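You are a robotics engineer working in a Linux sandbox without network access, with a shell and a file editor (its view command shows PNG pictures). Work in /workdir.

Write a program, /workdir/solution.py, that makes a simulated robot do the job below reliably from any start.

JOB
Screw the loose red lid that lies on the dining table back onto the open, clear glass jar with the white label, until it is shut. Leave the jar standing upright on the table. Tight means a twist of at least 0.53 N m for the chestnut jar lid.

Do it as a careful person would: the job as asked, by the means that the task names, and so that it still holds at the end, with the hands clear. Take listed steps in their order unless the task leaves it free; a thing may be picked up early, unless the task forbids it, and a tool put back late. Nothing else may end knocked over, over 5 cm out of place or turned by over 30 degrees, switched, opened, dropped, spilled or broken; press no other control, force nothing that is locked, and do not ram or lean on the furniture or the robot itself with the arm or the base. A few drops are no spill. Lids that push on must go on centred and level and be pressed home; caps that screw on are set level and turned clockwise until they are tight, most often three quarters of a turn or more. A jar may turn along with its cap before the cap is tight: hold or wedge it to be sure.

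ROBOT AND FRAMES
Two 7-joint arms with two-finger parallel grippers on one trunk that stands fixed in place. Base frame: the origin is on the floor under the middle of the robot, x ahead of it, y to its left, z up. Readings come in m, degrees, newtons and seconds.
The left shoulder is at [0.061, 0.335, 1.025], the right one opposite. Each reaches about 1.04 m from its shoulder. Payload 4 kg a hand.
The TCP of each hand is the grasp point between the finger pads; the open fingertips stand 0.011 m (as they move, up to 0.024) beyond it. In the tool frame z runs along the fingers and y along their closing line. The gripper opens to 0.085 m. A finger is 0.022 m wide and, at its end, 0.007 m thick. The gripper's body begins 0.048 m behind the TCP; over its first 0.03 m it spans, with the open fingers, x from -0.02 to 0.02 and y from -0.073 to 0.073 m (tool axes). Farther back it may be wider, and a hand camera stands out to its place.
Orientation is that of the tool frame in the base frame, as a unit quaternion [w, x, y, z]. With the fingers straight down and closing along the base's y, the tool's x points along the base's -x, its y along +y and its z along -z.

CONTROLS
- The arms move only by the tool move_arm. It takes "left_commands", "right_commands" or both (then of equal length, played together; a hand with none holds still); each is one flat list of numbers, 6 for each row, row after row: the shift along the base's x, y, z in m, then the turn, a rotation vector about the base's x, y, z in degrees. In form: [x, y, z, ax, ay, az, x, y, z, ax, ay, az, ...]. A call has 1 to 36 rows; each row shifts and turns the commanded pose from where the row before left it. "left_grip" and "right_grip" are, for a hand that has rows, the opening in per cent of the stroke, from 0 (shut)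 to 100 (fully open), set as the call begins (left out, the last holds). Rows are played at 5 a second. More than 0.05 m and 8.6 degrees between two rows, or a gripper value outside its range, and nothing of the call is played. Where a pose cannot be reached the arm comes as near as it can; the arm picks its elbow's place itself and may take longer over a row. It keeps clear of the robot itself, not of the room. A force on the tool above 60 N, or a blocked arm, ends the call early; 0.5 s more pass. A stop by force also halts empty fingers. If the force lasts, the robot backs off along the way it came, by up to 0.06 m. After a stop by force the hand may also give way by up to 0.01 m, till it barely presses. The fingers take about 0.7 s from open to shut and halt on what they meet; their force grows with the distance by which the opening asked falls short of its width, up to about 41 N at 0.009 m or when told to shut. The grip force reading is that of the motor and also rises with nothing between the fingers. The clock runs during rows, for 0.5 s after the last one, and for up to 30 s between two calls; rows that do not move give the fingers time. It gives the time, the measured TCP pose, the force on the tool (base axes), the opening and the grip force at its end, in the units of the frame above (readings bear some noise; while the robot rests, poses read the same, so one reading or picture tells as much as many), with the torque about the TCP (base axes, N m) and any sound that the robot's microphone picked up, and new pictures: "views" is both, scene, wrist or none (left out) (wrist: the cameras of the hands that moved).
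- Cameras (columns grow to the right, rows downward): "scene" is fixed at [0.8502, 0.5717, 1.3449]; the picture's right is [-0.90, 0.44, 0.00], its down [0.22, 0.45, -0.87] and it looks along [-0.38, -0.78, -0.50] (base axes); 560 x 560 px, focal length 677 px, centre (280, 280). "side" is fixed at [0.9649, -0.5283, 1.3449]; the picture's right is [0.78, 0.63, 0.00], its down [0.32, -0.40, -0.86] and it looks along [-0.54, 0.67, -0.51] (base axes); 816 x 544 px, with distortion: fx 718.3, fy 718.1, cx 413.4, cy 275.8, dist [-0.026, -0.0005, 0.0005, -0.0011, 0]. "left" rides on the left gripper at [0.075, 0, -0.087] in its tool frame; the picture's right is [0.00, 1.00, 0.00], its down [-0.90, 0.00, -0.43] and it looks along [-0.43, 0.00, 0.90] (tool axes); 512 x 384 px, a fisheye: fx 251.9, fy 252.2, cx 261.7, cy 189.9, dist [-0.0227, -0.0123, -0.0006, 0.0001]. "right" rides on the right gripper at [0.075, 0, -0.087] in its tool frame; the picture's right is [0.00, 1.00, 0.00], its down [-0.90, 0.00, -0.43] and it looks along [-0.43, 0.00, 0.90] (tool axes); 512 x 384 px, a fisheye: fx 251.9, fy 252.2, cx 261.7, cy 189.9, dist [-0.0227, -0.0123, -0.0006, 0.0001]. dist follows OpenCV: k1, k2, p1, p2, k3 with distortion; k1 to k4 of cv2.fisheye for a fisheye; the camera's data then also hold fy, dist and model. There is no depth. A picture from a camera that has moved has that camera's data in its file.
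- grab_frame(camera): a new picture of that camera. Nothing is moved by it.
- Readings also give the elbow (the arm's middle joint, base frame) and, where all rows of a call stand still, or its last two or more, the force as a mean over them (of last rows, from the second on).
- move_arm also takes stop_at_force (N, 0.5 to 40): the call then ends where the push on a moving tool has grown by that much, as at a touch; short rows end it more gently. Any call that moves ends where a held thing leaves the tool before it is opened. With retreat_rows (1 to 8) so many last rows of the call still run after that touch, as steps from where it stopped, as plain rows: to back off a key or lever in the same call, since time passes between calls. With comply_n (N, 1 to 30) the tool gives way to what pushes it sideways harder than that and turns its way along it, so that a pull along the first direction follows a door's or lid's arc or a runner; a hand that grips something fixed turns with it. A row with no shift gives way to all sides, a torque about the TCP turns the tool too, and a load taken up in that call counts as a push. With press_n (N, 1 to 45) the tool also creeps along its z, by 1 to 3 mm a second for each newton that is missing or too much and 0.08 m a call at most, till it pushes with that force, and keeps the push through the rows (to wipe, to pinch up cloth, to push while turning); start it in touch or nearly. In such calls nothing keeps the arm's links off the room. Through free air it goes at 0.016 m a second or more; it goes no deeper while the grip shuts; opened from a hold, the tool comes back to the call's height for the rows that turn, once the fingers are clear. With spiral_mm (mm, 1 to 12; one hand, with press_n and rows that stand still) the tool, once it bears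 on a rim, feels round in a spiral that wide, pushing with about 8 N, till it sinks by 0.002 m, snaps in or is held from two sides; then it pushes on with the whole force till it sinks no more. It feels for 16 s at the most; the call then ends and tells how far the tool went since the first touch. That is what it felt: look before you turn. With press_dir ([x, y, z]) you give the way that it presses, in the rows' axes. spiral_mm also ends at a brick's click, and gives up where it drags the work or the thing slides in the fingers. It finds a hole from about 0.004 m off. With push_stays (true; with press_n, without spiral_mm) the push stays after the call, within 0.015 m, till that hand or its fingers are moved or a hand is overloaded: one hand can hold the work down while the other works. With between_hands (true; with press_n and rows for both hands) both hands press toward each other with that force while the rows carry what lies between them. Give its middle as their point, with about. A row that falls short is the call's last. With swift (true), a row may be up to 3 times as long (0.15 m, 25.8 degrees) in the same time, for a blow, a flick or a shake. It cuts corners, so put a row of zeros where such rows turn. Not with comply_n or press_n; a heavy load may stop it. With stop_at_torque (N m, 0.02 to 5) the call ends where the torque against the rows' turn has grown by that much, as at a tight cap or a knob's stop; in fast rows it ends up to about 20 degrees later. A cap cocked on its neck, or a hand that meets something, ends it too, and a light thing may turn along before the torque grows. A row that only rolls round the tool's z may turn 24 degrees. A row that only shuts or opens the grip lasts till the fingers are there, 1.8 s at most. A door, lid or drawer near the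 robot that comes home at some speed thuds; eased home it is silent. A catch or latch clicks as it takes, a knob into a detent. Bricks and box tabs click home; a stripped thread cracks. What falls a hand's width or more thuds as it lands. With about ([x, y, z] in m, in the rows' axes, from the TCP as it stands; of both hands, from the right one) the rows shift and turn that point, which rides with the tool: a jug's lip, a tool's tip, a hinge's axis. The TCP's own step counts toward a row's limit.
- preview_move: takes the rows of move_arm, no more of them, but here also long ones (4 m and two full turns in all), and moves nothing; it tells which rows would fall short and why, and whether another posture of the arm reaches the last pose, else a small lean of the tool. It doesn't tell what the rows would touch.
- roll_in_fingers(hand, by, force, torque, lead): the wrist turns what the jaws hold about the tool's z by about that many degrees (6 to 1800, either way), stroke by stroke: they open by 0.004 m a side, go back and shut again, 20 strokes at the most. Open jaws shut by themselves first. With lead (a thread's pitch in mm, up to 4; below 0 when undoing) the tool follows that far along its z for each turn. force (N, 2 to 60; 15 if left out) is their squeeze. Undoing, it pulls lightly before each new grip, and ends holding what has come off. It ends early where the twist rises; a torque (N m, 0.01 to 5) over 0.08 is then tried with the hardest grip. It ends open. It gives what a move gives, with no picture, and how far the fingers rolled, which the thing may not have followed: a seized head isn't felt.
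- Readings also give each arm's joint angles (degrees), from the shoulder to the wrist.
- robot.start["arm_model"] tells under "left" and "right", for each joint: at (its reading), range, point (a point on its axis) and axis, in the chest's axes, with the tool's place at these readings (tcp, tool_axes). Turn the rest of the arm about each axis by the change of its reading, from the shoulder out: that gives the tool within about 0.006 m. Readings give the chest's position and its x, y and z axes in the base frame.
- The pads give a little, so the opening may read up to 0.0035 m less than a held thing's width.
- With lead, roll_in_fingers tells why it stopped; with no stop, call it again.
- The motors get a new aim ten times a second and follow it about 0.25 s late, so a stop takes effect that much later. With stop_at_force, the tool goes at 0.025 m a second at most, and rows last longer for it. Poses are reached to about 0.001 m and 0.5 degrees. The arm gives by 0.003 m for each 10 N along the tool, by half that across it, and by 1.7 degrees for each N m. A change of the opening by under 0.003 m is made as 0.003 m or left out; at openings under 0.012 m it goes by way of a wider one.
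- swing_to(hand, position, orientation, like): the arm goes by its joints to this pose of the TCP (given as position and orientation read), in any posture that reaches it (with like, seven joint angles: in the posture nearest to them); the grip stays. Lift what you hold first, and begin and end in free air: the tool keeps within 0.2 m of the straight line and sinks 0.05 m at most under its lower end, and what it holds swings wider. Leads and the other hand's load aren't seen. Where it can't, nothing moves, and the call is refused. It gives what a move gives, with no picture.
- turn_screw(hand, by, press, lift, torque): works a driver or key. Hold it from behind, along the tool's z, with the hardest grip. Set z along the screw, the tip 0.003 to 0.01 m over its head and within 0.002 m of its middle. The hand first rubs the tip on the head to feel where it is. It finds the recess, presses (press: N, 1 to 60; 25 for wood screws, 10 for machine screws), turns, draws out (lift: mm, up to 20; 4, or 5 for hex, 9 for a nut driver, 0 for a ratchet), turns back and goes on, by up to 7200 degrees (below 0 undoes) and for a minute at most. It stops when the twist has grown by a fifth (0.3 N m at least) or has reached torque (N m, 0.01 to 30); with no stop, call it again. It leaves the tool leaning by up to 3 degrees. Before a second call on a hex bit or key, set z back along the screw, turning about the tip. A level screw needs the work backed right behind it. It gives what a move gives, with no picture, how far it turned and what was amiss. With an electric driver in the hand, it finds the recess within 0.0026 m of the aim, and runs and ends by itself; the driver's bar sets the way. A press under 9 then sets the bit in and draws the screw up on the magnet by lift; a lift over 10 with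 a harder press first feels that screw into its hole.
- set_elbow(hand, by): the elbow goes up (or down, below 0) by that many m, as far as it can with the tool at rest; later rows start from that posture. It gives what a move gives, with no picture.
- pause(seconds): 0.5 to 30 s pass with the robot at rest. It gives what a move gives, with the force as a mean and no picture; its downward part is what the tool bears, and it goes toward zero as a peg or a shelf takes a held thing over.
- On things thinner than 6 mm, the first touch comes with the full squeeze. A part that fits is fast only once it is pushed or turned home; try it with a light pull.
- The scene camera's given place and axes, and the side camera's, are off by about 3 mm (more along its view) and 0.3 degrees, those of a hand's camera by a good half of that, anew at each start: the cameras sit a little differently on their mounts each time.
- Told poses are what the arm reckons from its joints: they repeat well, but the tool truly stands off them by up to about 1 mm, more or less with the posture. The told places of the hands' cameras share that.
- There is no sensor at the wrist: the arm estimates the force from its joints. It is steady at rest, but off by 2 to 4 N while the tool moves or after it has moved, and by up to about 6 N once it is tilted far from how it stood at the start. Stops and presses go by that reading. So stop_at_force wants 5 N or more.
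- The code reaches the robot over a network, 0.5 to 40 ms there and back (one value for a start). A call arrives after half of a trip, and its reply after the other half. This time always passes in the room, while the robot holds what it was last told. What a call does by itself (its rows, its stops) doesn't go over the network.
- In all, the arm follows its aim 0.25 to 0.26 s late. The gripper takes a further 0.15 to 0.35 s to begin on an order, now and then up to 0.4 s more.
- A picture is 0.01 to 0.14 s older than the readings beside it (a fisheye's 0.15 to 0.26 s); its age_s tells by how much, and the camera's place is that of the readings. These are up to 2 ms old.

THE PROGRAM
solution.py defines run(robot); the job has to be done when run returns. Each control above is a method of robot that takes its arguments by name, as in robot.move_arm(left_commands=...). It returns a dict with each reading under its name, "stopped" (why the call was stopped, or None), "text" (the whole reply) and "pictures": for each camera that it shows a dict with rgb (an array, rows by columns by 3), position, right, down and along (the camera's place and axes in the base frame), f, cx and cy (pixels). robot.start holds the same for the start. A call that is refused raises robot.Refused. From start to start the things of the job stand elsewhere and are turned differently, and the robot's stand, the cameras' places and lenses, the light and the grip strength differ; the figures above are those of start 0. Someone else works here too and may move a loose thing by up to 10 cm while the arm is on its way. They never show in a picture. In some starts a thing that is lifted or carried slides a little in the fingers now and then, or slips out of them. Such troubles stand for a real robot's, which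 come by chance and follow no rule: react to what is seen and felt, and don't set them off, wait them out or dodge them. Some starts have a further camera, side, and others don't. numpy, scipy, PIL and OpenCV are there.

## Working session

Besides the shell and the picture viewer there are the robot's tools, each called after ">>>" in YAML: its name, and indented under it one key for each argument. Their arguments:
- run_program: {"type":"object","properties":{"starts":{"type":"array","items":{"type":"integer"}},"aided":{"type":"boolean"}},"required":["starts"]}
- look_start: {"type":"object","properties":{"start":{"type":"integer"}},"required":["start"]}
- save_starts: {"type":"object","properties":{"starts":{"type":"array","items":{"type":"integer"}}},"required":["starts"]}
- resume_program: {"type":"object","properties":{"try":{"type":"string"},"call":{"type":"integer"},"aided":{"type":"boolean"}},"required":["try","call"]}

Start 0 reads:
clock: 0.0
left_position: [0.4304, 0.1621, 1.0992]
left_orientation: [0.001, 0.001, 1.0, 0.0]
left_wrist_force: [0.0, 0.0, 0.0]
left_ft_torque: [0.0, 0.0, 0.0]
left_width: 0.0851
left_grasp_force: 0.1
left_joint angles: [5.9, 14.4, -24.5, 81.4, 5.9, 85.3, 150.0]
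left_elbow: [0.1622, 0.3248, 1.4331]
right_position: [0.4219, -0.1835, 1.1233]
right_orientation: [0.0, 0.0, 1.0, 0.0]
right_wrist_force: [0.0, 0.0, 0.0]
right_ft_torque: [0.0, 0.0, 0.0]
right_width: 0.0851
right_grasp_force: 0.1
right_joint angles: [-15.1, 16.1, -50.8, 79.5, 12.5, 90.2, 145.5]
right_elbow: [0.1659, -0.367, 1.43]
chest position: [0.0, -0.0001, 1.0248]
chest axes: [[1.0, 0.0, 0.0], [0.0, 1.0, 0.0], [0.0, 0.0, 1.0]]
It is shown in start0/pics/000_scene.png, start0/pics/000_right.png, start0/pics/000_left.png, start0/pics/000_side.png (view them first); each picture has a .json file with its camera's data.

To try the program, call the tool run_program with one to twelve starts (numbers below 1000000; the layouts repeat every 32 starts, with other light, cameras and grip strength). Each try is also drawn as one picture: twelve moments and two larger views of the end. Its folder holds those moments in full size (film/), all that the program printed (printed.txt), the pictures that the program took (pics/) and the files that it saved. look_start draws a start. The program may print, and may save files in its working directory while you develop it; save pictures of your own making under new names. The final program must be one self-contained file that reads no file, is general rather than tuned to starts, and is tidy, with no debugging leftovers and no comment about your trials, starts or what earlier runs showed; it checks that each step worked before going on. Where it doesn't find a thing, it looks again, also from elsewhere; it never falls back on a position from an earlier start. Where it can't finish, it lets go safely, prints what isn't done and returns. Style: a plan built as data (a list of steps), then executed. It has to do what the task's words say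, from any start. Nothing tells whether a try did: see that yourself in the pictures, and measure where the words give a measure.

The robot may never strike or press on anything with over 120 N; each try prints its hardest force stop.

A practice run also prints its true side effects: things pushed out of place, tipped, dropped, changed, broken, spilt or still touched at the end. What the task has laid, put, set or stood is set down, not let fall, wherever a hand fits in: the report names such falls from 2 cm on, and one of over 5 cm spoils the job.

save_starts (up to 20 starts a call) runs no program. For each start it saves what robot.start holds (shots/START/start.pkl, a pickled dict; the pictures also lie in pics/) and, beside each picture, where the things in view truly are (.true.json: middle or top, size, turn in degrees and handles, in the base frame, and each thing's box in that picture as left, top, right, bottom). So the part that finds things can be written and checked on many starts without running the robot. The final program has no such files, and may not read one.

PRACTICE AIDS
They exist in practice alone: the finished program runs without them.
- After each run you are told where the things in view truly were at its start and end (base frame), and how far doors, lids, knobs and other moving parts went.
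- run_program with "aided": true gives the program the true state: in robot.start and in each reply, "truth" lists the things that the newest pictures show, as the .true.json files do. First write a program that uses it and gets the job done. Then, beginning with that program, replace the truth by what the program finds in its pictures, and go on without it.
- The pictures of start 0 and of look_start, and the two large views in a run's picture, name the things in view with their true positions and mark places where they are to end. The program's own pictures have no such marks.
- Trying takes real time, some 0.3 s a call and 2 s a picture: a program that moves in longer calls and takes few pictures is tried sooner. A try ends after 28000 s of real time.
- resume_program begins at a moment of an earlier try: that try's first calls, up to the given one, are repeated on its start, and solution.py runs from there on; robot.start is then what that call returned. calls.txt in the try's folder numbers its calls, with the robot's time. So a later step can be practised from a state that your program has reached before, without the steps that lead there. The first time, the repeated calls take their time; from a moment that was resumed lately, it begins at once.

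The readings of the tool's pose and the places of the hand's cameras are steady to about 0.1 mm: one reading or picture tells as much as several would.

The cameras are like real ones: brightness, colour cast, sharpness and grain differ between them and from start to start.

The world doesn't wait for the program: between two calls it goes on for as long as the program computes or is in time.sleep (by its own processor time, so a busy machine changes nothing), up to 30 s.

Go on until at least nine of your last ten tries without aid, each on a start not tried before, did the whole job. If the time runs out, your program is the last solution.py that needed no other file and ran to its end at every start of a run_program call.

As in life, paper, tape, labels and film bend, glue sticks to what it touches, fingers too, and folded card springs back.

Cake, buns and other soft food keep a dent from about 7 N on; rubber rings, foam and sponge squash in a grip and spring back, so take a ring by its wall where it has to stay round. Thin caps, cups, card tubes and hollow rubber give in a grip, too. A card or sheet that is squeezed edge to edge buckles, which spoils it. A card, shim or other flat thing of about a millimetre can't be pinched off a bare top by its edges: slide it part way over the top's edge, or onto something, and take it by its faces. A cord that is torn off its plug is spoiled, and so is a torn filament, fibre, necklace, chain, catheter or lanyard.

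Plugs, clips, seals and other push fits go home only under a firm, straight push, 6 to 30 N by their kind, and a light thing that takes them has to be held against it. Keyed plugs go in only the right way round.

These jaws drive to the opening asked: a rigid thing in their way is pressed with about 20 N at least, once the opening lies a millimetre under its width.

```bash
cd /workdir; ls -laR . | head -50; cat start0/pics/*.json; python3 -c "import cv2, scipy, numpy; print(cv2.__version__, scipy.__version__, numpy.__version__)"; nproc; free -g
```

```text
.:
total 16
drwxr-xr-x  4 agent agent 4096 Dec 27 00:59 .
drwxr-xr-x 22 root  root  4096 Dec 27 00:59 ..
drwxr-xr-x  2 agent agent 4096 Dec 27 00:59 pics
drwxr-xr-x  3 agent agent 4096 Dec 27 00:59 start0

./pics:
total 8
drwxr-xr-x 2 agent agent 4096 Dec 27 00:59 .
drwxr-xr-x 4 agent agent 4096 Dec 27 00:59 ..

./start0:
total 12
drwxr-xr-x 3 agent agent 4096 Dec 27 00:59 .
drwxr-xr-x 4 agent agent 4096 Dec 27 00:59 ..
drwxr-xr-x 2 agent agent 4096 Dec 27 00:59 pics

./start0/pics:
total 1624
drwxr-xr-x 2 agent agent   4096 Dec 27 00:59 .
drwxr-xr-x 3 agent agent   4096 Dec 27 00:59 ..
-rw-r--r-- 1 agent agent    274 Jan  1  1970 000_left.json
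-rw-r--r-- 1 agent agent 296295 Jan  1  1970 000_left.png
-rw-r--r-- 1 agent agent    276 Jan  1  1970 000_right.json
-rw-r--r-- 1 agent agent 310070 Jan  1  1970 000_right.png
-rw-r--r-- 1 agent agent    193 Jan  1  1970 000_scene.json
-rw-r--r-- 1 agent agent 484408 Jan  1  1970 000_scene.png
-rw-r--r-- 1 agent agent    273 Jan  1  1970 000_side.json
-rw-r--r-- 1 agent agent 539378 Jan  1  1970 000_side.png
{"position": [0.3551, 0.163, 1.1859], "right": [0.0032, 1.0, -0.0015], "down": [0.9021, -0.0023, 0.4316], "along": [0.4316, -0.0028, -0.9021], "f": 251.9, "cx": 261.7, "cy": 189.9, "fy": 252.2, "dist": [-0.0227, -0.0123, -0.0006, 0.0001], "model": "fisheye", "age_s": 0.245}{"position": [0.3478, -0.1836, 1.2101], "right": [0.0012, 1.0, -0.0007], "down": [0.9027, -0.0008, 0.4302], "along": [0.4302, -0.0012, -0.9027], "f": 251.9, "cx": 261.7, "cy": 189.9, "fy": 252.2, "dist": [-0.0227, -0.0123, -0.0006, 0.0001], "model": "fisheye", "age_s": 0.179}{"position": [0.8502, 0.5717, 1.3449], "right": [-0.8995, 0.4369, 0.0], "down": [0.2185, 0.4497, -0.866], "along": [-0.3784, -0.779, -0.5], "f": 677.2, "cx": 280.0, "cy": 280.0, "age_s": 0.059}{"position": [0.9649, -0.5283, 1.3449], "right": [0.7766, 0.63, 0.0], "down": [0.322, -0.3968, -0.8596], "along": [-0.5415, 0.6675, -0.511], "f": 718.3, "cx": 413.4, "cy": 275.8, "fy": 718.1, "dist": [-0.026, -0.0005, 0.0005, -0.0011, 0], "model": "radial", "age_s": 0.052}4.12.0 1.16.1 2.3.5
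2
               total        used        free      shared  buff/cache   available
Mem:               3           0           3           0           0           3
Swap:              0           0           0
```

View /workdir/start0/pics/000_scene.png

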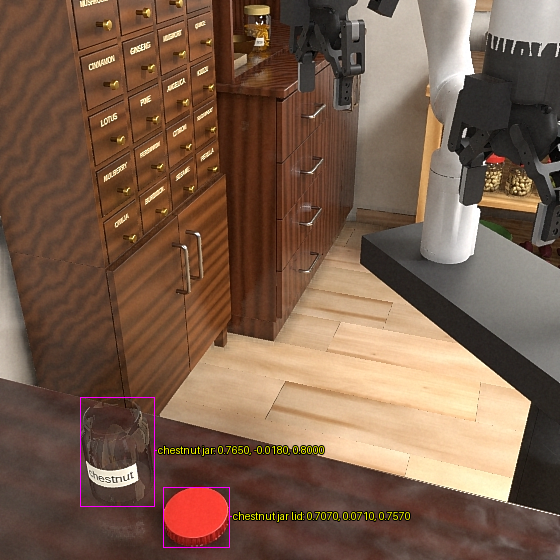

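View /workdir/start0/pics/000_side.png

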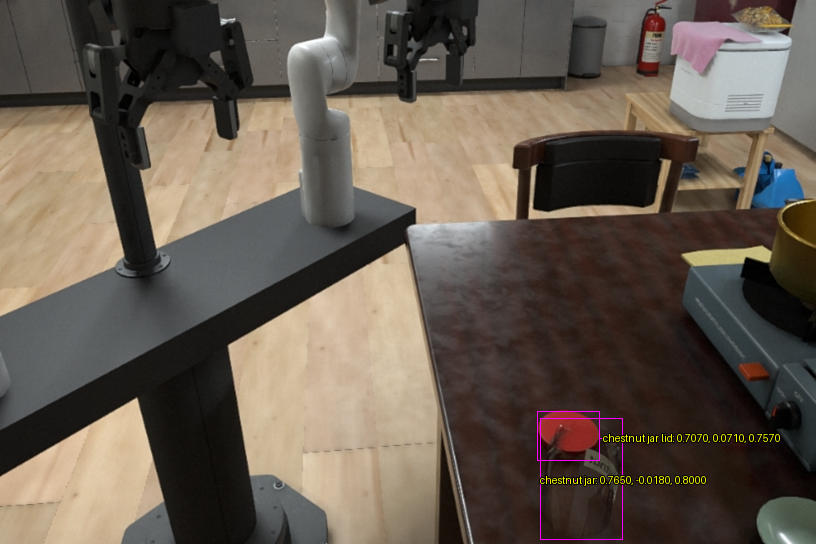

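View /workdir/start0/pics/000_left.png

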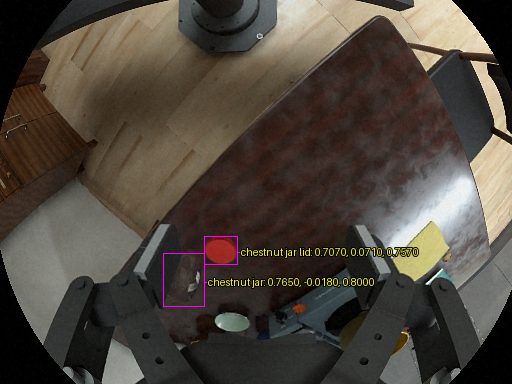

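View /workdir/start0/pics/000_right.png

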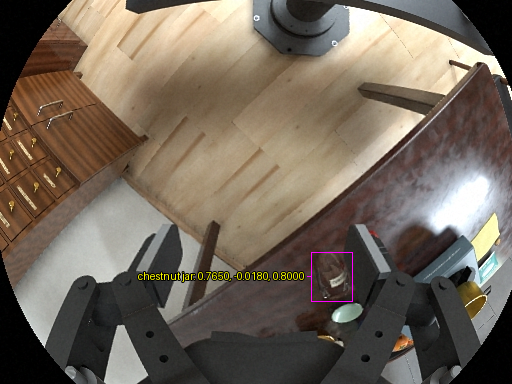

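>>> save_starts:
  starts: [0,1,2,3,4,5,6,7,8,9,10,11,12,13,14,15,16,17,18,19]

```text
shots/0: start.pkl, pics/000_scene.true.json, pics/000_right.true.json, pics/000_left.true.json, pics/000_side.true.json
shots/1: start.pkl, pics/000_scene.true.json, pics/000_right.true.json, pics/000_left.true.json, pics/000_side.true.json
shots/2: start.pkl, pics/000_scene.true.json, pics/000_right.true.json, pics/000_left.true.json, pics/000_side.true.json
shots/3: start.pkl, pics/000_scene.true.json, pics/000_right.true.json, pics/000_left.true.json, pics/000_side.true.json
shots/4: start.pkl, pics/000_scene.true.json, pics/000_right.true.json, pics/000_left.true.json, pics/000_side.true.json
shots/5: start.pkl, pics/000_scene.true.json, pics/000_right.true.json, pics/000_left.true.json, pics/000_side.true.json
shots/6: start.pkl, pics/000_scene.true.json, pics/000_right.true.json, pics/000_left.true.json, pics/000_side.true.json
shots/7: start.pkl, pics/000_scene.true.json, pics/000_right.true.json, pics/000_left.true.json, pics/000_side.true.json
shots/8: start.pkl, pics/000_scene.true.json, pics/000_right.true.json, pics/000_left.true.json, pics/000_side.true.json
shots/9: start.pkl, pics/000_scene.true.json, pics/000_right.true.json, pics/000_left.true.json, pics/000_side.true.json
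shots/10: start.pkl, pics/000_scene.true.json, pics/000_right.true.json, pics/000_left.true.json, pics/000_side.true.json
shots/11: start.pkl, pics/000_scene.true.json, pics/000_right.true.json, pics/000_left.true.json, pics/000_side.true.json
shots/12: start.pkl, pics/000_scene.true.json, pics/000_right.true.json, pics/000_left.true.json, pics/000_side.true.json
shots/13: start.pkl, pics/000_scene.true.json, pics/000_right.true.json, pics/000_left.true.json, pics/000_side.true.json
shots/14: start.pkl, pics/000_scene.true.json, pics/000_right.true.json, pics/000_left.true.json, pics/000_side.true.json
shots/15: start.pkl, pics/000_scene.true.json, pics/000_right.true.json, pics/000_left.true.json, pics/000_side.true.json
shots/16: start.pkl, pics/000_scene.true.json, pics/000_right.true.json, pics/000_left.true.json, pics/000_side.true.json
shots/17: start.pkl, pics/000_scene.true.json, pics/000_right.true.json, pics/000_left.true.json, pics/000_side.true.json
shots/18: start.pkl, pics/000_scene.true.json, pics/000_right.true.json, pics/000_left.true.json, pics/000_side.true.json
shots/19: start.pkl, pics/000_scene.true.json, pics/000_right.true.json, pics/000_left.true.json, pics/000_side.true.json
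```

```bash
cd /workdir; ls shots/0 shots/0/pics; for f in shots/0/pics/*.true.json; do echo $f; cat $f; echo; done; python3 -c "
import pickle
d=pickle.load(open('shots/0/start.pkl','rb'))
for k,v in d.items():
    if k=='pictures':
        for c,p in v.items(): print(c,{a:(b if a!='rgb' else b.shape) for a,b in p.items()})
    else: print(k,':',v)
"
```

```text
shots/0:
pics
start.pkl

shots/0/pics:
000_left.json
000_left.png
000_left.true.json
000_right.json
000_right.png
000_right.true.json
000_scene.json
000_scene.png
000_scene.true.json
000_side.json
000_side.png
000_side.true.json
shots/0/pics/000_left.true.json
{"time_s": 0.0, "things": [{"name": "chestnut jar", "centre": [0.765, -0.018, 0.8], "size": [0.072, 0.072, 0.1], "yaw": -121.0, "tilt": 0, "foot_top_z": [0.75, 0.85], "box": [163, 253, 204, 306]}, {"name": "chestnut jar lid", "centre": [0.707, 0.071, 0.757], "size": [0.071, 0.069, 0.014], "yaw": -45.0, "tilt": 0, "foot_top_z": [0.75, 0.764], "box": [204, 236, 237, 264]}]}
shots/0/pics/000_right.true.json
{"time_s": 0.0, "things": [{"name": "chestnut jar", "centre": [0.765, -0.018, 0.8], "size": [0.072, 0.072, 0.1], "yaw": -121.0, "tilt": 0, "foot_top_z": [0.75, 0.85], "box": [311, 252, 352, 301]}, {"name": "chestnut jar lid", "centre": [0.707, 0.071, 0.757], "size": [0.071, 0.069, 0.014], "yaw": -45.0, "tilt": 0, "foot_top_z": [0.75, 0.764]}]}
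shots/0/pics/000_scene.true.json
{"time_s": 0.0, "things": [{"name": "chestnut jar", "centre": [0.765, -0.018, 0.8], "size": [0.072, 0.072, 0.1], "yaw": -121.0, "tilt": 0, "foot_top_z": [0.75, 0.85], "box": [80, 397, 154, 506]}, {"name": "chestnut jar lid", "centre": [0.707, 0.071, 0.757], "size": [0.071, 0.069, 0.014], "yaw": -45.0, "tilt": 0, "foot_top_z": [0.75, 0.764], "box": [163, 487, 229, 547]}]}
shots/0/pics/000_side.true.json
{"time_s": 0.0, "things": [{"name": "chestnut jar", "centre": [0.765, -0.018, 0.8], "size": [0.072, 0.072, 0.1], "yaw": -121.0, "tilt": 0, "foot_top_z": [0.75, 0.85], "box": [540, 418, 622, 539]}, {"name": "chestnut jar lid", "centre": [0.707, 0.071, 0.757], "size": [0.071, 0.069, 0.014], "yaw": -45.0, "tilt": 0, "foot_top_z": [0.75, 0.764], "box": [537, 411, 599, 460]}]}
stopped : None
text : clock: 0.0
left_position: [0.4304, 0.1621, 1.0992]
left_orientation: [0.001, 0.001, 1.0, 0.0]
left_wrist_force: [0.0, 0.0, 0.0]
left_ft_torque: [0.0, 0.0, 0.0]
left_width: 0.0851
left_grasp_force: 0.1
left_joint angles: [5.9, 14.4, -24.5, 81.4, 5.9, 85.3, 150.0]
left_elbow: [0.1622, 0.3248, 1.4331]
right_position: [0.4219, -0.1835, 1.1233]
right_orientation: [0.0, 0.0, 1.0, 0.0]
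right_wrist_force: [0.0, 0.0, 0.0]
right_ft_torque: [0.0, 0.0, 0.0]
right_width: 0.0851
right_grasp_force: 0.1
right_joint angles: [-15.1, 16.1, -50.8, 79.5, 12.5, 90.2, 145.5]
right_elbow: [0.1659, -0.367, 1.43]
chest position: [0.0, -0.0001, 1.0248]
chest axes: [[1.0, 0.0, 0.0], [0.0, 1.0, 0.0], [0.0, 0.0, 1.0]]
clock : 0.0
left_position : [0.4304, 0.1621, 1.0992]
left_orientation : [0.001, 0.001, 1.0, 0.0]
left_wrist_force : [0.0, 0.0, 0.0]
left_ft_torque : [0.0, 0.0, 0.0]
left_width : 0.0851
left_grasp_force : 0.1
left_joint angles : [5.9, 14.4, -24.5, 81.4, 5.9, 85.3, 150.0]
left_elbow : [0.1622, 0.3248, 1.4331]
right_position : [0.4219, -0.1835, 1.1233]
right_orientation : [0.0, 0.0, 1.0, 0.0]
right_wrist_force : [0.0, 0.0, 0.0]
right_ft_torque : [0.0, 0.0, 0.0]
right_width : 0.0851
right_grasp_force : 0.1
right_joint angles : [-15.1, 16.1, -50.8, 79.5, 12.5, 90.2, 145.5]
right_elbow : [0.1659, -0.367, 1.43]
chest position : [0.0, -0.0001, 1.0248]
chest axes : [[1.0, 0.0, 0.0], [0.0, 1.0, 0.0], [0.0, 0.0, 1.0]]
scene {'position': array([0.8502, 0.5717, 1.3449]), 'right': array([-0.8995,  0.4369,  0.    ]), 'down': array([ 0.2185,  0.4497, -0.866 ]), 'along': array([-0.3784, -0.779 , -0.5   ]), 'f': 677.2, 'cx': 280.0, 'cy': 280.0, 'age_s': 0.059, 'rgb': (560, 560, 3)}
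right {'position': array([ 0.3478, -0.1836,  1.2101]), 'right': array([ 1.2e-03,  1.0e+00, -7.0e-04]), 'down': array([ 9.027e-01, -8.000e-04,  4.302e-01]), 'along': array([ 0.4302, -0.0012, -0.9027]), 'f': 251.9, 'cx': 261.7, 'cy': 189.9, 'fy': 252.2, 'dist': array([-0.0227, -0.0123, -0.0006,  0.0001]), 'model': 'fisheye', 'age_s': 0.179, 'rgb': (384, 512, 3)}
left {'position': array([0.3551, 0.163 , 1.1859]), 'right': array([ 0.0032,  1.    , -0.0015]), 'down': array([ 0.9021, -0.0023,  0.4316]), 'along': array([ 0.4316, -0.0028, -0.9021]), 'f': 251.9, 'cx': 261.7, 'cy': 189.9, 'fy': 252.2, 'dist': array([-0.0227, -0.0123, -0.0006,  0.0001]), 'model': 'fisheye', 'age_s': 0.245, 'rgb': (384, 512, 3)}
side {'position': array([ 0.9649, -0.5283,  1.3449]), 'right': array([0.7766, 0.63  , 0.    ]), 'down': array([ 0.322 , -0.3968, -0.8596]), 'along': array([-0.5415,  0.6675, -0.511 ]), 'f': 718.3, 'cx': 413.4, 'cy': 275.8, 'fy': 718.1, 'dist': array([-0.026 , -0.0005,  0.0005, -0.0011,  0.    ]), 'model': 'radial', 'age_s': 0.052, 'rgb': (544, 816, 3)}
arm_model : {'left': {'at': [5.9, 14.4, -24.46, 81.41, 5.95, 85.34, 149.96], 'range': [[-175.0, 175.0], [-126.0, 126.0], [-175.0, 175.0], [2.0, 145.0], [-175.0, 175.0], [-117.0, 117.0], [-175.0, 175.0]], 'point': [[0.06, 0.33, -0.1284], [0.0606, 0.3353, 0.0], [0.1133, 0.3363, 0.2038], [0.1622, 0.3254, 0.4082], [0.3387, 0.2155, 0.3923], [0.4299, 0.1624, 0.3839], [0.4302, 0.1621, 0.2165]], 'axis': [[0.0, 0.0, -1.0], [0.1028, 0.9947, 0.0], [0.2474, -0.0256, 0.9686], [0.4925, 0.8642, -0.103], [0.862, -0.5007, -0.0792], [0.5023, 0.8647, 0.0003], [0.0019, -0.0007, -1.0]], 'slides': [False, False, False, False, False, False, False], 'tcp': [0.4304, 0.162, 0.0744], 'tool_axes': [[-1.0, 0.0019, -0.0019], [0.0019, 1.0, -0.0007], [0.0019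, -0.0007, -1.0]]}, 'right': {'at': [-15.14, 16.12, -50.79, 79.45, 12.46, 90.17, 145.52], 'range': [[-175.0, 175.0], [-126.0, 126.0], [-175.0, 175.0], [2.0, 145.0], [-175.0, 175.0], [-117.0, 117.0], [-175.0, 175.0]], 'point': [[0.06, -0.33, -0.1284], [0.0586, -0.3352, 0.0], [0.1133, -0.3566, 0.2021], [0.1662, -0.3667, 0.4056], [0.3345, -0.2436, 0.4076], [0.4217, -0.1835, 0.408], [0.4217, -0.1834, 0.2405]], 'axis': [[0.0, 0.0, 1.0], [0.2612, 0.9653, 0.0], [-0.268, 0.0725, -0.9607], [-0.5534, 0.8046, 0.2152], [-0.8243, -0.5661, -0.0033], [-0.5661, 0.8243, -0.0006], [-0.0007, 0.0003, 1.0]], 'slides': [False, False, False, False, False, False, False], 'tcp': [0.4218, -0.1834, 0.0985], 'tool_axes': [[-1.0, 0.0, -0.0007], [0.0, 1.0, -0.0003], [0.0007, -0.0003, -1.0]]}}
```

>>> save_starts:
  starts: [20,21,22,23,24,25,26,27,28,29,30,31]

```text
shots/20: start.pkl, pics/000_scene.true.json, pics/000_right.true.json, pics/000_left.true.json, pics/000_side.true.json
shots/21: start.pkl, pics/000_scene.true.json, pics/000_right.true.json, pics/000_left.true.json, pics/000_side.true.json
shots/22: start.pkl, pics/000_scene.true.json, pics/000_right.true.json, pics/000_left.true.json, pics/000_side.true.json
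shots/23: start.pkl, pics/000_scene.true.json, pics/000_right.true.json, pics/000_left.true.json, pics/000_side.true.json
shots/24: start.pkl, pics/000_scene.true.json, pics/000_right.true.json, pics/000_left.true.json, pics/000_side.true.json
shots/25: start.pkl, pics/000_scene.true.json, pics/000_right.true.json, pics/000_left.true.json, pics/000_side.true.json
shots/26: start.pkl, pics/000_scene.true.json, pics/000_right.true.json, pics/000_left.true.json, pics/000_side.true.json
shots/27: start.pkl, pics/000_scene.true.json, pics/000_right.true.json, pics/000_left.true.json, pics/000_side.true.json
shots/28: start.pkl, pics/000_scene.true.json, pics/000_right.true.json, pics/000_left.true.json, pics/000_side.true.json
shots/29: start.pkl, pics/000_scene.true.json, pics/000_right.true.json, pics/000_left.true.json, pics/000_side.true.json
shots/30: start.pkl, pics/000_scene.true.json, pics/000_right.true.json, pics/000_left.true.json, pics/000_side.true.json
shots/31: start.pkl, pics/000_scene.true.json, pics/000_right.true.json, pics/000_left.true.json, pics/000_side.true.json
```

```bash
cd /workdir; cat > summ.py <<'E'
import pickle,json,glob,os,sys
import numpy as np
for s in sorted(int(x) for x in os.listdir('shots')):
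    d=pickle.load(open(f'shots/{s}/start.pkl','rb'))
    th={}
    for f in glob.glob(f'shots/{s}/pics/*.true.json'):
        cam=f.split('_')[-1].split('.')[0]
        for t in json.load(open(f))['things']:
            th.setdefault(t['name'],dict(t,cams=[]))
            if 'box' in t: th[t['name']]['cams'].append(cam)
    print(s,list(d['pictures']),'L',d['left_position'],'R',d['right_position'],'chest',d['chest position'], np.round(d['pictures']['scene']['position'],2))
    for n,t in th.items(): print('    ',n,t['centre'],t['size'],t['yaw'],t['tilt'],t['foot_top_z'],t['cams'])
E
python3 summ.py
```

```text
0 ['scene', 'right', 'left', 'side'] L [0.4304, 0.1621, 1.0992] R [0.4219, -0.1835, 1.1233] chest [0.0, -0.0001, 1.0248] [0.85 0.57 1.34]
     chestnut jar [0.765, -0.018, 0.8] [0.072, 0.072, 0.1] -121.0 0 [0.75, 0.85] ['side', 'scene', 'right', 'left']
     chestnut jar lid [0.707, 0.071, 0.757] [0.071, 0.069, 0.014] -45.0 0 [0.75, 0.764] ['side', 'scene', 'left']
1 ['scene', 'right', 'left', 'side'] L [0.4476, 0.3077, 1.117] R [0.429, -0.1647, 1.093] chest [-0.0001, 0.0, 1.0249] [0.65 0.54 1.64]
     chestnut jar [0.831, 0.093, 0.8] [0.072, 0.072, 0.1] 61.0 0 [0.75, 0.85] ['side', 'scene', 'right', 'left']
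2 ['scene', 'right', 'left', 'side'] L [0.4921, 0.2307, 1.0647] R [0.4279, -0.1683, 1.1301] chest [-0.0001, -0.0, 1.0248] [0.84 0.43 1.49]
     chestnut jar [0.761, -0.086, 0.8] [0.072, 0.072, 0.1] 151.0 0 [0.75, 0.85] ['side', 'scene', 'right', 'left']
     chestnut jar lid [0.742, 0.036, 0.757] [0.071, 0.069, 0.014] -45.0 0 [0.75, 0.764] ['side', 'scene', 'right', 'left']
3 ['scene', 'right', 'left', 'side'] L [0.4059, 0.2153, 1.1089] R [0.4861, -0.2423, 1.0592] chest [-0.0, 0.0, 1.0249] [ 0.75 -0.62  1.61]
     chestnut jar [0.974, -0.065, 0.8] [0.072, 0.072, 0.1] -178.0 0 [0.75, 0.85] ['side', 'scene', 'right', 'left']
4 ['scene', 'right', 'left', 'side'] L [0.4991, 0.2141, 1.0369] R [0.4301, -0.1626, 1.0729] chest [0.0, 0.0001, 1.0247] [1.19 0.22 1.54]
     chestnut jar [0.932, -0.063, 0.8] [0.072, 0.072, 0.1] -58.0 0 [0.75, 0.85] ['side', 'scene', 'right', 'left']
     chestnut jar lid [0.672, 0.106, 0.757] [0.071, 0.069, 0.014] -45.0 0 [0.75, 0.764] ['side', 'scene', 'right', 'left']Traceback (most recent call last):
  File "/workdir/summ.py", line 12, in <module>
    for n,t in th.items(): print('    ',n,t['centre'],t['size'],t['yaw'],t['tilt'],t['foot_top_z'],t['cams'])
                                                      ~^^^^^^^^
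KeyError: 'size'
```

```bash
cd /workdir; cat shots/5/pics/*.true.json; echo; cat shots/1/pics/*.true.json; echo; cat > summ.py <<'E'
import pickle,json,glob,os,sys
import numpy as np
for s in sorted(int(x) for x in os.listdir('shots')):
    d=pickle.load(open(f'shots/{s}/start.pkl','rb'))
    th={}
    for f in glob.glob(f'shots/{s}/pics/*.true.json'):
        cam=f.split('_')[-1].split('.')[0]
        for t in json.load(open(f))['things']:
            th.setdefault(t['name'],dict(t,cams=[]))
            if 'box' in t: th[t['name']]['cams'].append(cam)
    print(s,list(d['pictures']),'L',d['left_position'],'R',d['right_position'], np.round(d['pictures']['scene']['position'],2))
    for n,t in th.items(): print('    ',list(t.values()))
E
python3 summ.py
```

```text
{"time_s": 0.0, "things": [{"name": "chestnut jar", "centre": [0.849, -0.191, 0.8], "size": [0.072, 0.072, 0.1], "yaw": -15.0, "tilt": 0, "foot_top_z": [0.75, 0.85], "box": [149, 282, 186, 324]}]}{"time_s": 0.0, "things": [{"name": "chestnut jar", "centre": [0.849, -0.191, 0.8], "size": [0.072, 0.072, 0.1], "yaw": -15.0, "tilt": 0, "foot_top_z": [0.75, 0.85], "box": [268, 283, 305, 336]}]}{"time_s": 0.0, "things": [{"name": "chestnut jar", "centre": [0.849, -0.191, 0.8], "size": [0.072, 0.072, 0.1], "yaw": -15.0, "tilt": 0, "foot_top_z": [0.75, 0.85], "box": [247, 431, 300, 507]}]}{"time_s": 0.0, "things": [{"name": "chestnut jar", "centre": [0.849, -0.191, 0.8], "size": [0.072, 0.072, 0.1], "yaw": -15.0, "tilt": 0, "foot_top_z": [0.75, 0.85], "box": [237, 287, 285, 352]}]}
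{"time_s": 0.0, "things": [{"name": "chestnut jar", "centre": [0.831, 0.093, 0.8], "size": [0.072, 0.072, 0.1], "yaw": 61.0, "tilt": 0, "foot_top_z": [0.75, 0.85], "box": [164, 266, 197, 311]}]}{"time_s": 0.0, "things": [{"name": "chestnut jar", "centre": [0.831, 0.093, 0.8], "size": [0.072, 0.072, 0.1], "yaw": 61.0, "tilt": 0, "foot_top_z": [0.75, 0.85], "box": [342, 281, 368, 320]}]}{"time_s": 0.0, "things": [{"name": "chestnut jar", "centre": [0.831, 0.093, 0.8], "size": [0.072, 0.072, 0.1], "yaw": 61.0, "tilt": 0, "foot_top_z": [0.75, 0.85], "box": [88, 385, 152, 464]}]}{"time_s": 0.0, "things": [{"name": "chestnut jar", "centre": [0.831, 0.093, 0.8], "size": [0.072, 0.072, 0.1], "yaw": 61.0, "tilt": 0, "foot_top_z": [0.75, 0.85], "box": [448, 397, 495, 457]}]}
0 ['scene', 'right', 'left', 'side'] L [0.4304, 0.1621, 1.0992] R [0.4219, -0.1835, 1.1233] [0.85 0.57 1.34]
     ['chestnut jar', [0.765, -0.018, 0.8], [0.072, 0.072, 0.1], -121.0, 0, [0.75, 0.85], [540, 418, 622, 539], ['side', 'scene', 'right', 'left']]
     ['chestnut jar lid', [0.707, 0.071, 0.757], [0.071, 0.069, 0.014], -45.0, 0, [0.75, 0.764], [537, 411, 599, 460], ['side', 'scene', 'left']]
1 ['scene', 'right', 'left', 'side'] L [0.4476, 0.3077, 1.117] R [0.429, -0.1647, 1.093] [0.65 0.54 1.64]
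     ['chestnut jar', [0.831, 0.093, 0.8], [0.072, 0.072, 0.1], 61.0, 0, [0.75, 0.85], [448, 397, 495, 457], ['side', 'scene', 'right', 'left']]
2 ['scene', 'right', 'left', 'side'] L [0.4921, 0.2307, 1.0647] R [0.4279, -0.1683, 1.1301] [0.84 0.43 1.49]
     ['chestnut jar', [0.761, -0.086, 0.8], [0.072, 0.072, 0.1], 151.0, 0, [0.75, 0.85], [498, 427, 571, 525], ['side', 'scene', 'right', 'left']]
     ['chestnut jar lid', [0.742, 0.036, 0.757], [0.071, 0.069, 0.014], -45.0, 0, [0.75, 0.764], [535, 385, 591, 437], ['side', 'scene', 'right', 'left']]
3 ['scene', 'right', 'left', 'side'] L [0.4059, 0.2153, 1.1089] R [0.4861, -0.2423, 1.0592] [ 0.75 -0.62  1.61]
     ['chestnut jar', [0.974, -0.065, 0.8], [0.072, 0.072, 0.1], -178.0, 0, [0.75, 0.85], [299, 401, 350, 476], ['side', 'scene', 'right', 'left']]
4 ['scene', 'right', 'left', 'side'] L [0.4991, 0.2141, 1.0369] R [0.4301, -0.1626, 1.0729] [1.19 0.22 1.54]
     ['chestnut jar', [0.932, -0.063, 0.8], [0.072, 0.072, 0.1], -58.0, 0, [0.75, 0.85], [523, 423, 595, 515], ['side', 'scene', 'right', 'left']]
     ['chestnut jar lid', [0.672, 0.106, 0.757], [0.071, 0.069, 0.014], -45.0, 0, [0.75, 0.764], [464, 277, 510, 317], ['side', 'scene', 'right', 'left']]
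     ['cartridge lock lever', [0.816, 0.289, 0.808], [[0.814, 0.287, 0.808]], 'slides', [0.0, 0.0, -1.0], 0.0, [0.0, 0.024], [631, 255, 652, 271], ['side', 'scene', 'left']]
     ['table stove knob', [0.866, 0.245, 0.798], [[0.861, 0.239, 0.798]], 'turns', [-0.71, -0.71, 0.0], [0.873, 0.251, 0.798], 0.0, [0.0, 140.0], [639, 289, 663, 313], ['side', 'scene', 'left']]
5 ['scene', 'right', 'left', 'side'] L [0.3697, 0.0708, 1.1357] R [0.4864, -0.2433, 1.0431] [ 1.14 -0.29  1.54]
     ['chestnut jar', [0.849, -0.191, 0.8], [0.072, 0.072, 0.1], -15.0, 0, [0.75, 0.85], [237, 287, 285, 352], ['side', 'scene', 'right', 'left']]
6 ['scene', 'right', 'left', 'side'] L [0.4217, 0.1831, 1.0803] R [0.4208, -0.1847, 1.1205] [ 1.01 -0.25  1.64]
     ['chestnut jar', [0.842, -0.111, 0.8], [0.072, 0.072, 0.1], -99.0, 0, [0.75, 0.85], [183, 357, 253, 439], ['side', 'scene', 'right']]
7 ['scene', 'right', 'left', 'side'] L [0.4221, 0.1824, 1.1134] R [0.4297, -0.164, 1.0904] [1.06 0.06 1.44]
     ['chestnut jar', [0.684, -0.053, 0.8], [0.072, 0.072, 0.1], 157.0, 0, [0.75, 0.85], [284, 337, 335, 410], ['side', 'scene', 'right']]
8 ['scene', 'right', 'left', 'side'] L [0.5164, 0.1682, 1.0351] R [0.4664, -0.279, 1.0555] [1.22 0.24 1.41]
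     ['chestnut jar', [0.899, -0.135, 0.8], [0.072, 0.072, 0.1], -170.0, 0, [0.75, 0.85], [551, 415, 625, 509], ['side', 'scene', 'right']]
     ['chestnut jar lid', [0.672, 0.036, 0.757], [0.071, 0.069, 0.014], -45.0, 0, [0.75, 0.764], [444, 299, 492, 341], ['side', 'scene', 'right', 'left']]
     ['cartridge lock lever', [0.816, 0.218, 0.808], [[0.814, 0.216, 0.808]], 'slides', [0.0, 0.0, -1.0], 0.0, [0.0, 0.024], [596, 240, 619, 258], ['side', 'scene', 'right', 'left']]
     ['table stove knob', [0.867, 0.174, 0.798], [[0.861, 0.169, 0.798]], 'turns', [-0.71, -0.71, 0.0], [0.873, 0.181, 0.798], 0.0, [0.0, 140.0], [619, 271, 643, 294], ['side', 'scene', 'left']]
     ['noodle pot', [0.851, 0.394, 0.902], [0.229, 0.158, 0.08], -45.0, 0, [0.862, 0.942], [616, 87, 738, 192], ['side', 'scene', 'right', 'left']]
9 ['scene', 'right', 'left', 'side'] L [0.4386, 0.1377, 1.0521] R [0.4423, -0.3157, 1.0721] [1.02 0.31 1.59]
     ['chestnut jar', [0.962, -0.25, 0.8], [0.072, 0.072, 0.1], 67.0, 0, [0.75, 0.85], [394, 419, 444, 486], ['side', 'scene', 'right', 'left']]
     ['chestnut jar lid', [0.707, 0.071, 0.757], [0.071, 0.069, 0.014], -45.0, 0, [0.75, 0.764], [506, 265, 543, 297], ['side', 'scene', 'right', 'left']]
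10 ['scene', 'right', 'left', 'side'] L [0.4031, 0.2204, 1.1108] R [0.4813, -0.2525, 1.0765] [ 0.85 -0.61  1.52]
     ['chestnut jar', [0.904, -0.048, 0.8], [0.072, 0.072, 0.1], 146.0, 0, [0.75, 0.85], [233, 382, 284, 453], ['side', 'scene', 'right', 'left']]
11 ['scene', 'right', 'left', 'side'] L [0.454, -0.0719, 1.0397] R [0.4315, -0.5241, 1.0912] [ 1.09 -0.33  1.86]
     ['chestnut jar', [0.492, -0.528, 0.8], [0.072, 0.072, 0.1], 141.0, 0, [0.75, 0.85], [275, 397, 356, 520], ['side', 'scene', 'right', 'left']]
     ['chestnut jar lid', [0.5, -0.4, 0.757], [0.071, 0.069, 0.014], -90.0, 0, [0.75, 0.764], [383, 397, 447, 452], ['side', 'scene', 'right', 'left']]
     ['side dish', [0.69, -0.58, 0.762], [0.1, 0.1, 0.024], -90.0, 0, [0.75, 0.774], ['scene', 'right', 'left']]
     ['table stove knob', [0.735, -0.44, 0.798], [[0.728, -0.44, 0.798]], 'turns', [-1.0, 0.0, 0.0], [0.745, -0.44, 0.798], 0.0, [0.0, 140.0], [561, 534, 592, 557], ['side', 'scene', 'right', 'left']]
     ['cartridge lock lever', [0.731, -0.373, 0.808], [[0.728, -0.373, 0.808]], 'slides', [0.0, 0.0, -1.0], 0.0, [0.0, 0.024], [599, 484, 638, 515], ['side', 'scene', 'right', 'left']]
12 ['scene', 'right', 'left', 'side'] L [0.4345, 0.151, 1.0541] R [0.4091, -0.2099, 1.132] [0.96 0.73 1.77]
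     ['chestnut jar', [0.917, -0.13, 0.8], [0.072, 0.072, 0.1], 166.0, 0, [0.75, 0.85], [326, 411, 388, 507], ['side', 'scene', 'right', 'left']]
     ['chestnut jar lid', [0.707, 0.071, 0.757], [0.071, 0.069, 0.014], -45.0, 0, [0.75, 0.764], [467, 340, 512, 376], ['side', 'scene', 'right', 'left']]
13 ['scene', 'right', 'left', 'side'] L [0.3648, 0.0898, 1.1351] R [0.4622, -0.2859, 1.0405] [ 1.1  -0.56  1.51]
     ['chestnut jar', [0.884, -0.258, 0.8], [0.072, 0.072, 0.1], 62.0, 0, [0.75, 0.85], [139, 292, 206, 377], ['side', 'scene', 'right']]
14 ['scene', 'right', 'left', 'side'] L [0.4305, 0.1611, 1.0559] R [0.4946, -0.2254, 1.0598] [0.78 0.37 1.56]
     ['chestnut jar', [0.738, -0.05, 0.8], [0.072, 0.072, 0.1], 158.0, 0, [0.75, 0.85], [456, 406, 522, 489], ['side', 'scene', 'right', 'left']]
     ['chestnut jar lid', [0.672, 0.106, 0.757], [0.071, 0.069, 0.014], -45.0, 0, [0.75, 0.764], [529, 337, 582, 388], ['side', 'scene', 'right', 'left']]
15 ['scene', 'right', 'left', 'side'] L [0.4226, 0.1815, 1.0633] R [0.4325, -0.1556, 1.1149] [ 1.26 -0.02  1.38]
     ['chestnut jar', [0.818, -0.078, 0.8], [0.072, 0.072, 0.1], -2.0, 0, [0.75, 0.85], [255, 326, 303, 398], ['side', 'scene', 'right', 'left']]
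     ['chestnut jar lid', [0.742, 0.106, 0.757], [0.071, 0.069, 0.014], -45.0, 0, [0.75, 0.764], [334, 423, 380, 462], ['side', 'scene', 'left']]
16 ['scene', 'right', 'left', 'side'] L [0.4657, 0.2807, 1.0282] R [0.4381, -0.1392, 1.0562] [ 1.05 -0.17  1.57]
     ['chestnut jar', [0.827, 0.036, 0.8], [0.072, 0.072, 0.1], -115.0, 0, [0.75, 0.85], [270, 379, 320, 446], ['side', 'scene', 'right', 'left']]
     ['chestnut jar lid', [0.742, 0.106, 0.757], [0.071, 0.069, 0.014], -45.0, 0, [0.75, 0.764], [344, 395, 386, 436], ['side', 'scene', 'left']]
17 ['scene', 'right', 'left', 'side'] L [0.4359, 0.1448, 1.0871] R [0.3997, -0.2272, 1.0999] [ 1.07 -0.43  1.5 ]
     ['chestnut jar', [0.832, -0.112, 0.8], [0.072, 0.072, 0.1], 92.0, 0, [0.75, 0.85], [234, 412, 302, 501], ['side', 'scene', 'right', 'left']]
18 ['scene', 'right', 'left', 'side'] L [0.4384, 0.1389, 1.094] R [0.3997, -0.2273, 1.096] [1.08 0.25 1.43]
     ['chestnut jar', [0.784, -0.151, 0.8], [0.072, 0.072, 0.1], 90.0, 0, [0.75, 0.85], [461, 413, 533, 523], ['side', 'scene', 'right']]
     ['chestnut jar lid', [0.672, 0.035, 0.757], [0.071, 0.069, 0.014], -45.0, 0, [0.75, 0.764], [519, 349, 571, 391], ['side', 'scene', 'left']]
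19 ['scene', 'right', 'left', 'side'] L [0.4131, 0.2019, 1.0889] R [0.4943, -0.2254, 1.0397] [ 1.2  -0.35  1.5 ]
     ['chestnut jar', [0.933, -0.094, 0.8], [0.072, 0.072, 0.1], 143.0, 0, [0.75, 0.85], [143, 352, 216, 445], ['side', 'scene', 'right', 'left']]
20 ['scene', 'right', 'left', 'side'] L [0.415, 0.1983, 1.1131] R [0.4293, -0.1655, 1.0625] [1.   0.59 1.4 ]
     ['chestnut jar', [0.897, -0.07, 0.8], [0.072, 0.072, 0.1], 148.0, 0, [0.75, 0.85], [236, 243, 289, 321], ['side', 'scene', 'right', 'left']]
     ['chestnut jar lid', [0.636, 0.212, 0.757], [0.071, 0.069, 0.014], -45.0, 0, [0.75, 0.764], [242, 483, 302, 540], ['side', 'scene', 'right', 'left']]
21 ['scene', 'right', 'left', 'side'] L [0.4489, 0.1016, 1.0305] R [0.4068, -0.2132, 1.1076] [ 1.04 -0.3   1.63]
     ['chestnut jar', [0.89, -0.159, 0.8], [0.072, 0.072, 0.1], -150.0, 0, [0.75, 0.85], [214, 317, 277, 390], ['side', 'scene', 'right', 'left']]
     ['chestnut jar lid', [0.742, 0.106, 0.757], [0.071, 0.069, 0.014], -45.0, 0, [0.75, 0.764], [387, 469, 440, 526], ['side', 'scene', 'right', 'left']]
22 ['scene', 'right', 'left', 'side'] L [0.4142, 0.2, 1.0807] R [0.4376, -0.1413, 1.0792] [0.83 0.44 1.62]
     ['chestnut jar', [0.828, 0.038, 0.8], [0.072, 0.072, 0.1], -1.0, 0, [0.75, 0.85], [505, 380, 555, 447], ['side', 'scene', 'right', 'left']]
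23 ['scene', 'right', 'left', 'side'] L [0.4445, 0.1175, 1.1164] R [0.4207, -0.186, 1.1246] [ 0.67 -0.72  1.47]
     ['chestnut jar', [0.885, -0.174, 0.8], [0.072, 0.072, 0.1], 26.0, 0, [0.75, 0.85], [168, 371, 243, 474], ['side', 'scene', 'right', 'left']]
24 ['scene', 'right', 'left', 'side'] L [0.443, 0.1233, 1.1082] R [0.4279, -0.3357, 1.0911] [ 1.1  -0.51  1.53]
     ['chestnut jar', [0.856, -0.294, 0.8], [0.072, 0.072, 0.1], -120.0, 0, [0.75, 0.85], [223, 378, 274, 446], ['side', 'scene', 'right', 'left']]
     ['chestnut jar lid', [0.672, 0.036, 0.757], [0.071, 0.069, 0.014], -45.0, 0, [0.75, 0.764], [455, 419, 498, 460], ['side', 'scene', 'right', 'left']]
25 ['scene', 'right', 'left', 'side'] L [0.4527, 0.0812, 1.0398] R [0.4781, -0.2586, 1.0665] [0.88 0.44 1.45]
     ['chestnut jar', [0.883, -0.254, 0.8], [0.072, 0.072, 0.1], -45.0, 0, [0.75, 0.85], [535, 432, 615, 543], ['side', 'scene', 'right']]
     ['chestnut jar lid', [0.742, 0.036, 0.757], [0.071, 0.069, 0.014], -45.0, 0, [0.75, 0.764], [487, 292, 538, 331], ['side', 'scene', 'right', 'left']]
26 ['scene', 'right', 'left', 'side'] L [0.4372, 0.1419, 1.0837] R [0.4737, -0.2667, 1.027] [0.98 0.2  1.6 ]
     ['chestnut jar', [0.854, -0.193, 0.8], [0.072, 0.072, 0.1], 48.0, 0, [0.75, 0.85], [528, 430, 599, 519], ['side', 'scene', 'right']]
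     ['chestnut jar lid', [0.672, 0.036, 0.757], [0.071, 0.069, 0.014], -45.0, 0, [0.75, 0.764], [408, 309, 456, 351], ['side', 'scene', 'right', 'left']]
27 ['scene', 'right', 'left', 'side'] L [0.4343, 0.151, 1.0897] R [0.4242, -0.1769, 1.1003] [0.68 0.68 1.36]
     ['chestnut jar', [0.924, -0.088, 0.8], [0.072, 0.072, 0.1], 40.0, 0, [0.75, 0.85], [253, 422, 326, 531], ['side', 'scene', 'right', 'left']]
     ['chestnut jar lid', [0.672, 0.106, 0.757], [0.071, 0.069, 0.014], -45.0, 0, [0.75, 0.764], [475, 365, 526, 407], ['side', 'scene', 'right', 'left']]
28 ['scene', 'right', 'left', 'side'] L [0.4336, 0.1534, 1.0752] R [0.3981, -0.2303, 1.1068] [ 1.31 -0.19  1.4 ]
     ['chestnut jar', [0.889, -0.112, 0.8], [0.072, 0.072, 0.1], -83.0, 0, [0.75, 0.85], [184, 309, 250, 402], ['side', 'scene', 'right', 'left']]
     ['chestnut jar lid', [0.742, 0.106, 0.757], [0.071, 0.069, 0.014], -45.0, 0, [0.75, 0.764], [296, 476, 362, 535], ['side', 'scene', 'right', 'left']]
29 ['scene', 'right', 'left', 'side'] L [0.4722, 0.2707, 1.0838] R [0.5167, -0.1667, 1.0341] [1.15 0.44 1.36]
     ['chestnut jar', [0.824, 0.044, 0.8], [0.072, 0.072, 0.1], -93.0, 0, [0.75, 0.85], [508, 412, 586, 526], ['side', 'scene', 'right', 'left']]
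     ['chestnut jar lid', [0.707, 0.071, 0.757], [0.071, 0.069, 0.014], -45.0, 0, [0.75, 0.764], [467, 393, 526, 442], ['side', 'scene', 'right', 'left']]
30 ['scene', 'right', 'left', 'side'] L [0.5386, 0.0727, 1.0713] R [0.4301, -0.4565, 1.0536] [1.27 0.15 1.77]
     ['chestnut jar', [0.616, -0.35, 0.8], [0.072, 0.072, 0.1], -64.0, 0, [0.75, 0.85], [291, 403, 362, 501], ['side', 'scene', 'right', 'left']]
     ['chestnut jar lid', [0.55, 0.05, 0.757], [0.071, 0.069, 0.014], -90.0, 0, [0.75, 0.764], [580, 313, 634, 360], ['side', 'scene', 'right', 'left']]
     ['cartridge lock lever', [0.781, 0.077, 0.808], [[0.778, 0.077, 0.808]], 'slides', [0.0, 0.0, -1.0], 0.0, [0.0, 0.024], [725, 445, 758, 468], ['side', 'scene', 'right', 'left']]
     ['table stove knob', [0.786, 0.01, 0.798], [[0.778, 0.01, 0.798]], 'turns', [-1.0, 0.0, 0.0], [0.795, 0.01, 0.798], 0.0, [0.0, 140.0], [675, 466, 703, 488], ['side', 'scene', 'right', 'left']]
     ['side dish', [0.74, -0.13, 0.762], [0.1, 0.1, 0.024], -90.0, 0, [0.75, 0.774], [505, 459, 597, 545], ['side', 'scene', 'right', 'left']]
     ['soup bowl', [0.76, -0.44, 0.781], [0.144, 0.144, 0.061], -90.0, 0, [0.75, 0.811], [220, 528, 336, 557], ['side', 'scene', 'right', 'left']]
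     ['noodle pot', [0.93, 0.177, 0.902], [0.229, 0.158, 0.08], -90.0, 0, [0.862, 0.942], ['right', 'left']]
31 ['scene', 'right', 'left', 'side'] L [0.4406, 0.132, 1.1273] R [0.427, -0.1712, 1.0821] [1.26 0.2  1.48]
     ['chestnut jar', [0.943, -0.087, 0.8], [0.072, 0.072, 0.1], 64.0, 0, [0.75, 0.85], [577, 431, 651, 534], ['side', 'scene', 'right', 'left']]
```

```bash
cd /workdir; mkdir -p view; cat > mont.py <<'E'
import cv2,numpy as np,sys
def mont(ims,cols,h):
    ims=[cv2.resize(i,(int(i.shape[1]*h/i.shape[0]),h),interpolation=cv2.INTER_AREA if h<i.shape[0] else cv2.INTER_CUBIC) for i in ims]
    w=max(i.shape[1] for i in ims)
    rows=(len(ims)+cols-1)//cols
    out=np.zeros((rows*h,cols*w,3),np.uint8)
    for k,i in enumerate(ims): out[k//cols*h:k//cols*h+h,k%cols*w:k%cols*w+i.shape[1]]=i
    return out
if __name__=='__main__':
    cam=sys.argv[1]; ss=[int(x) for x in sys.argv[4:]]
    ims=[]
    for s in ss:
        i=cv2.imread(f'shots/{s}/pics/000_{cam}.png'); cv2.putText(i,str(s),(10,40),0,1.4,(0,255,255),3); ims.append(i)
    cv2.imwrite(sys.argv[2],mont(ims,4,int(sys.argv[3])))
E
python3 mont.py scene view/a.png 420 1 3 5 6 7 10 13 17 19 22 23 31;python3 mont.py side view/b.png 320 1 3 5 6 7 10 13 17 19 22 23 31
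```

```text
(no output)
```

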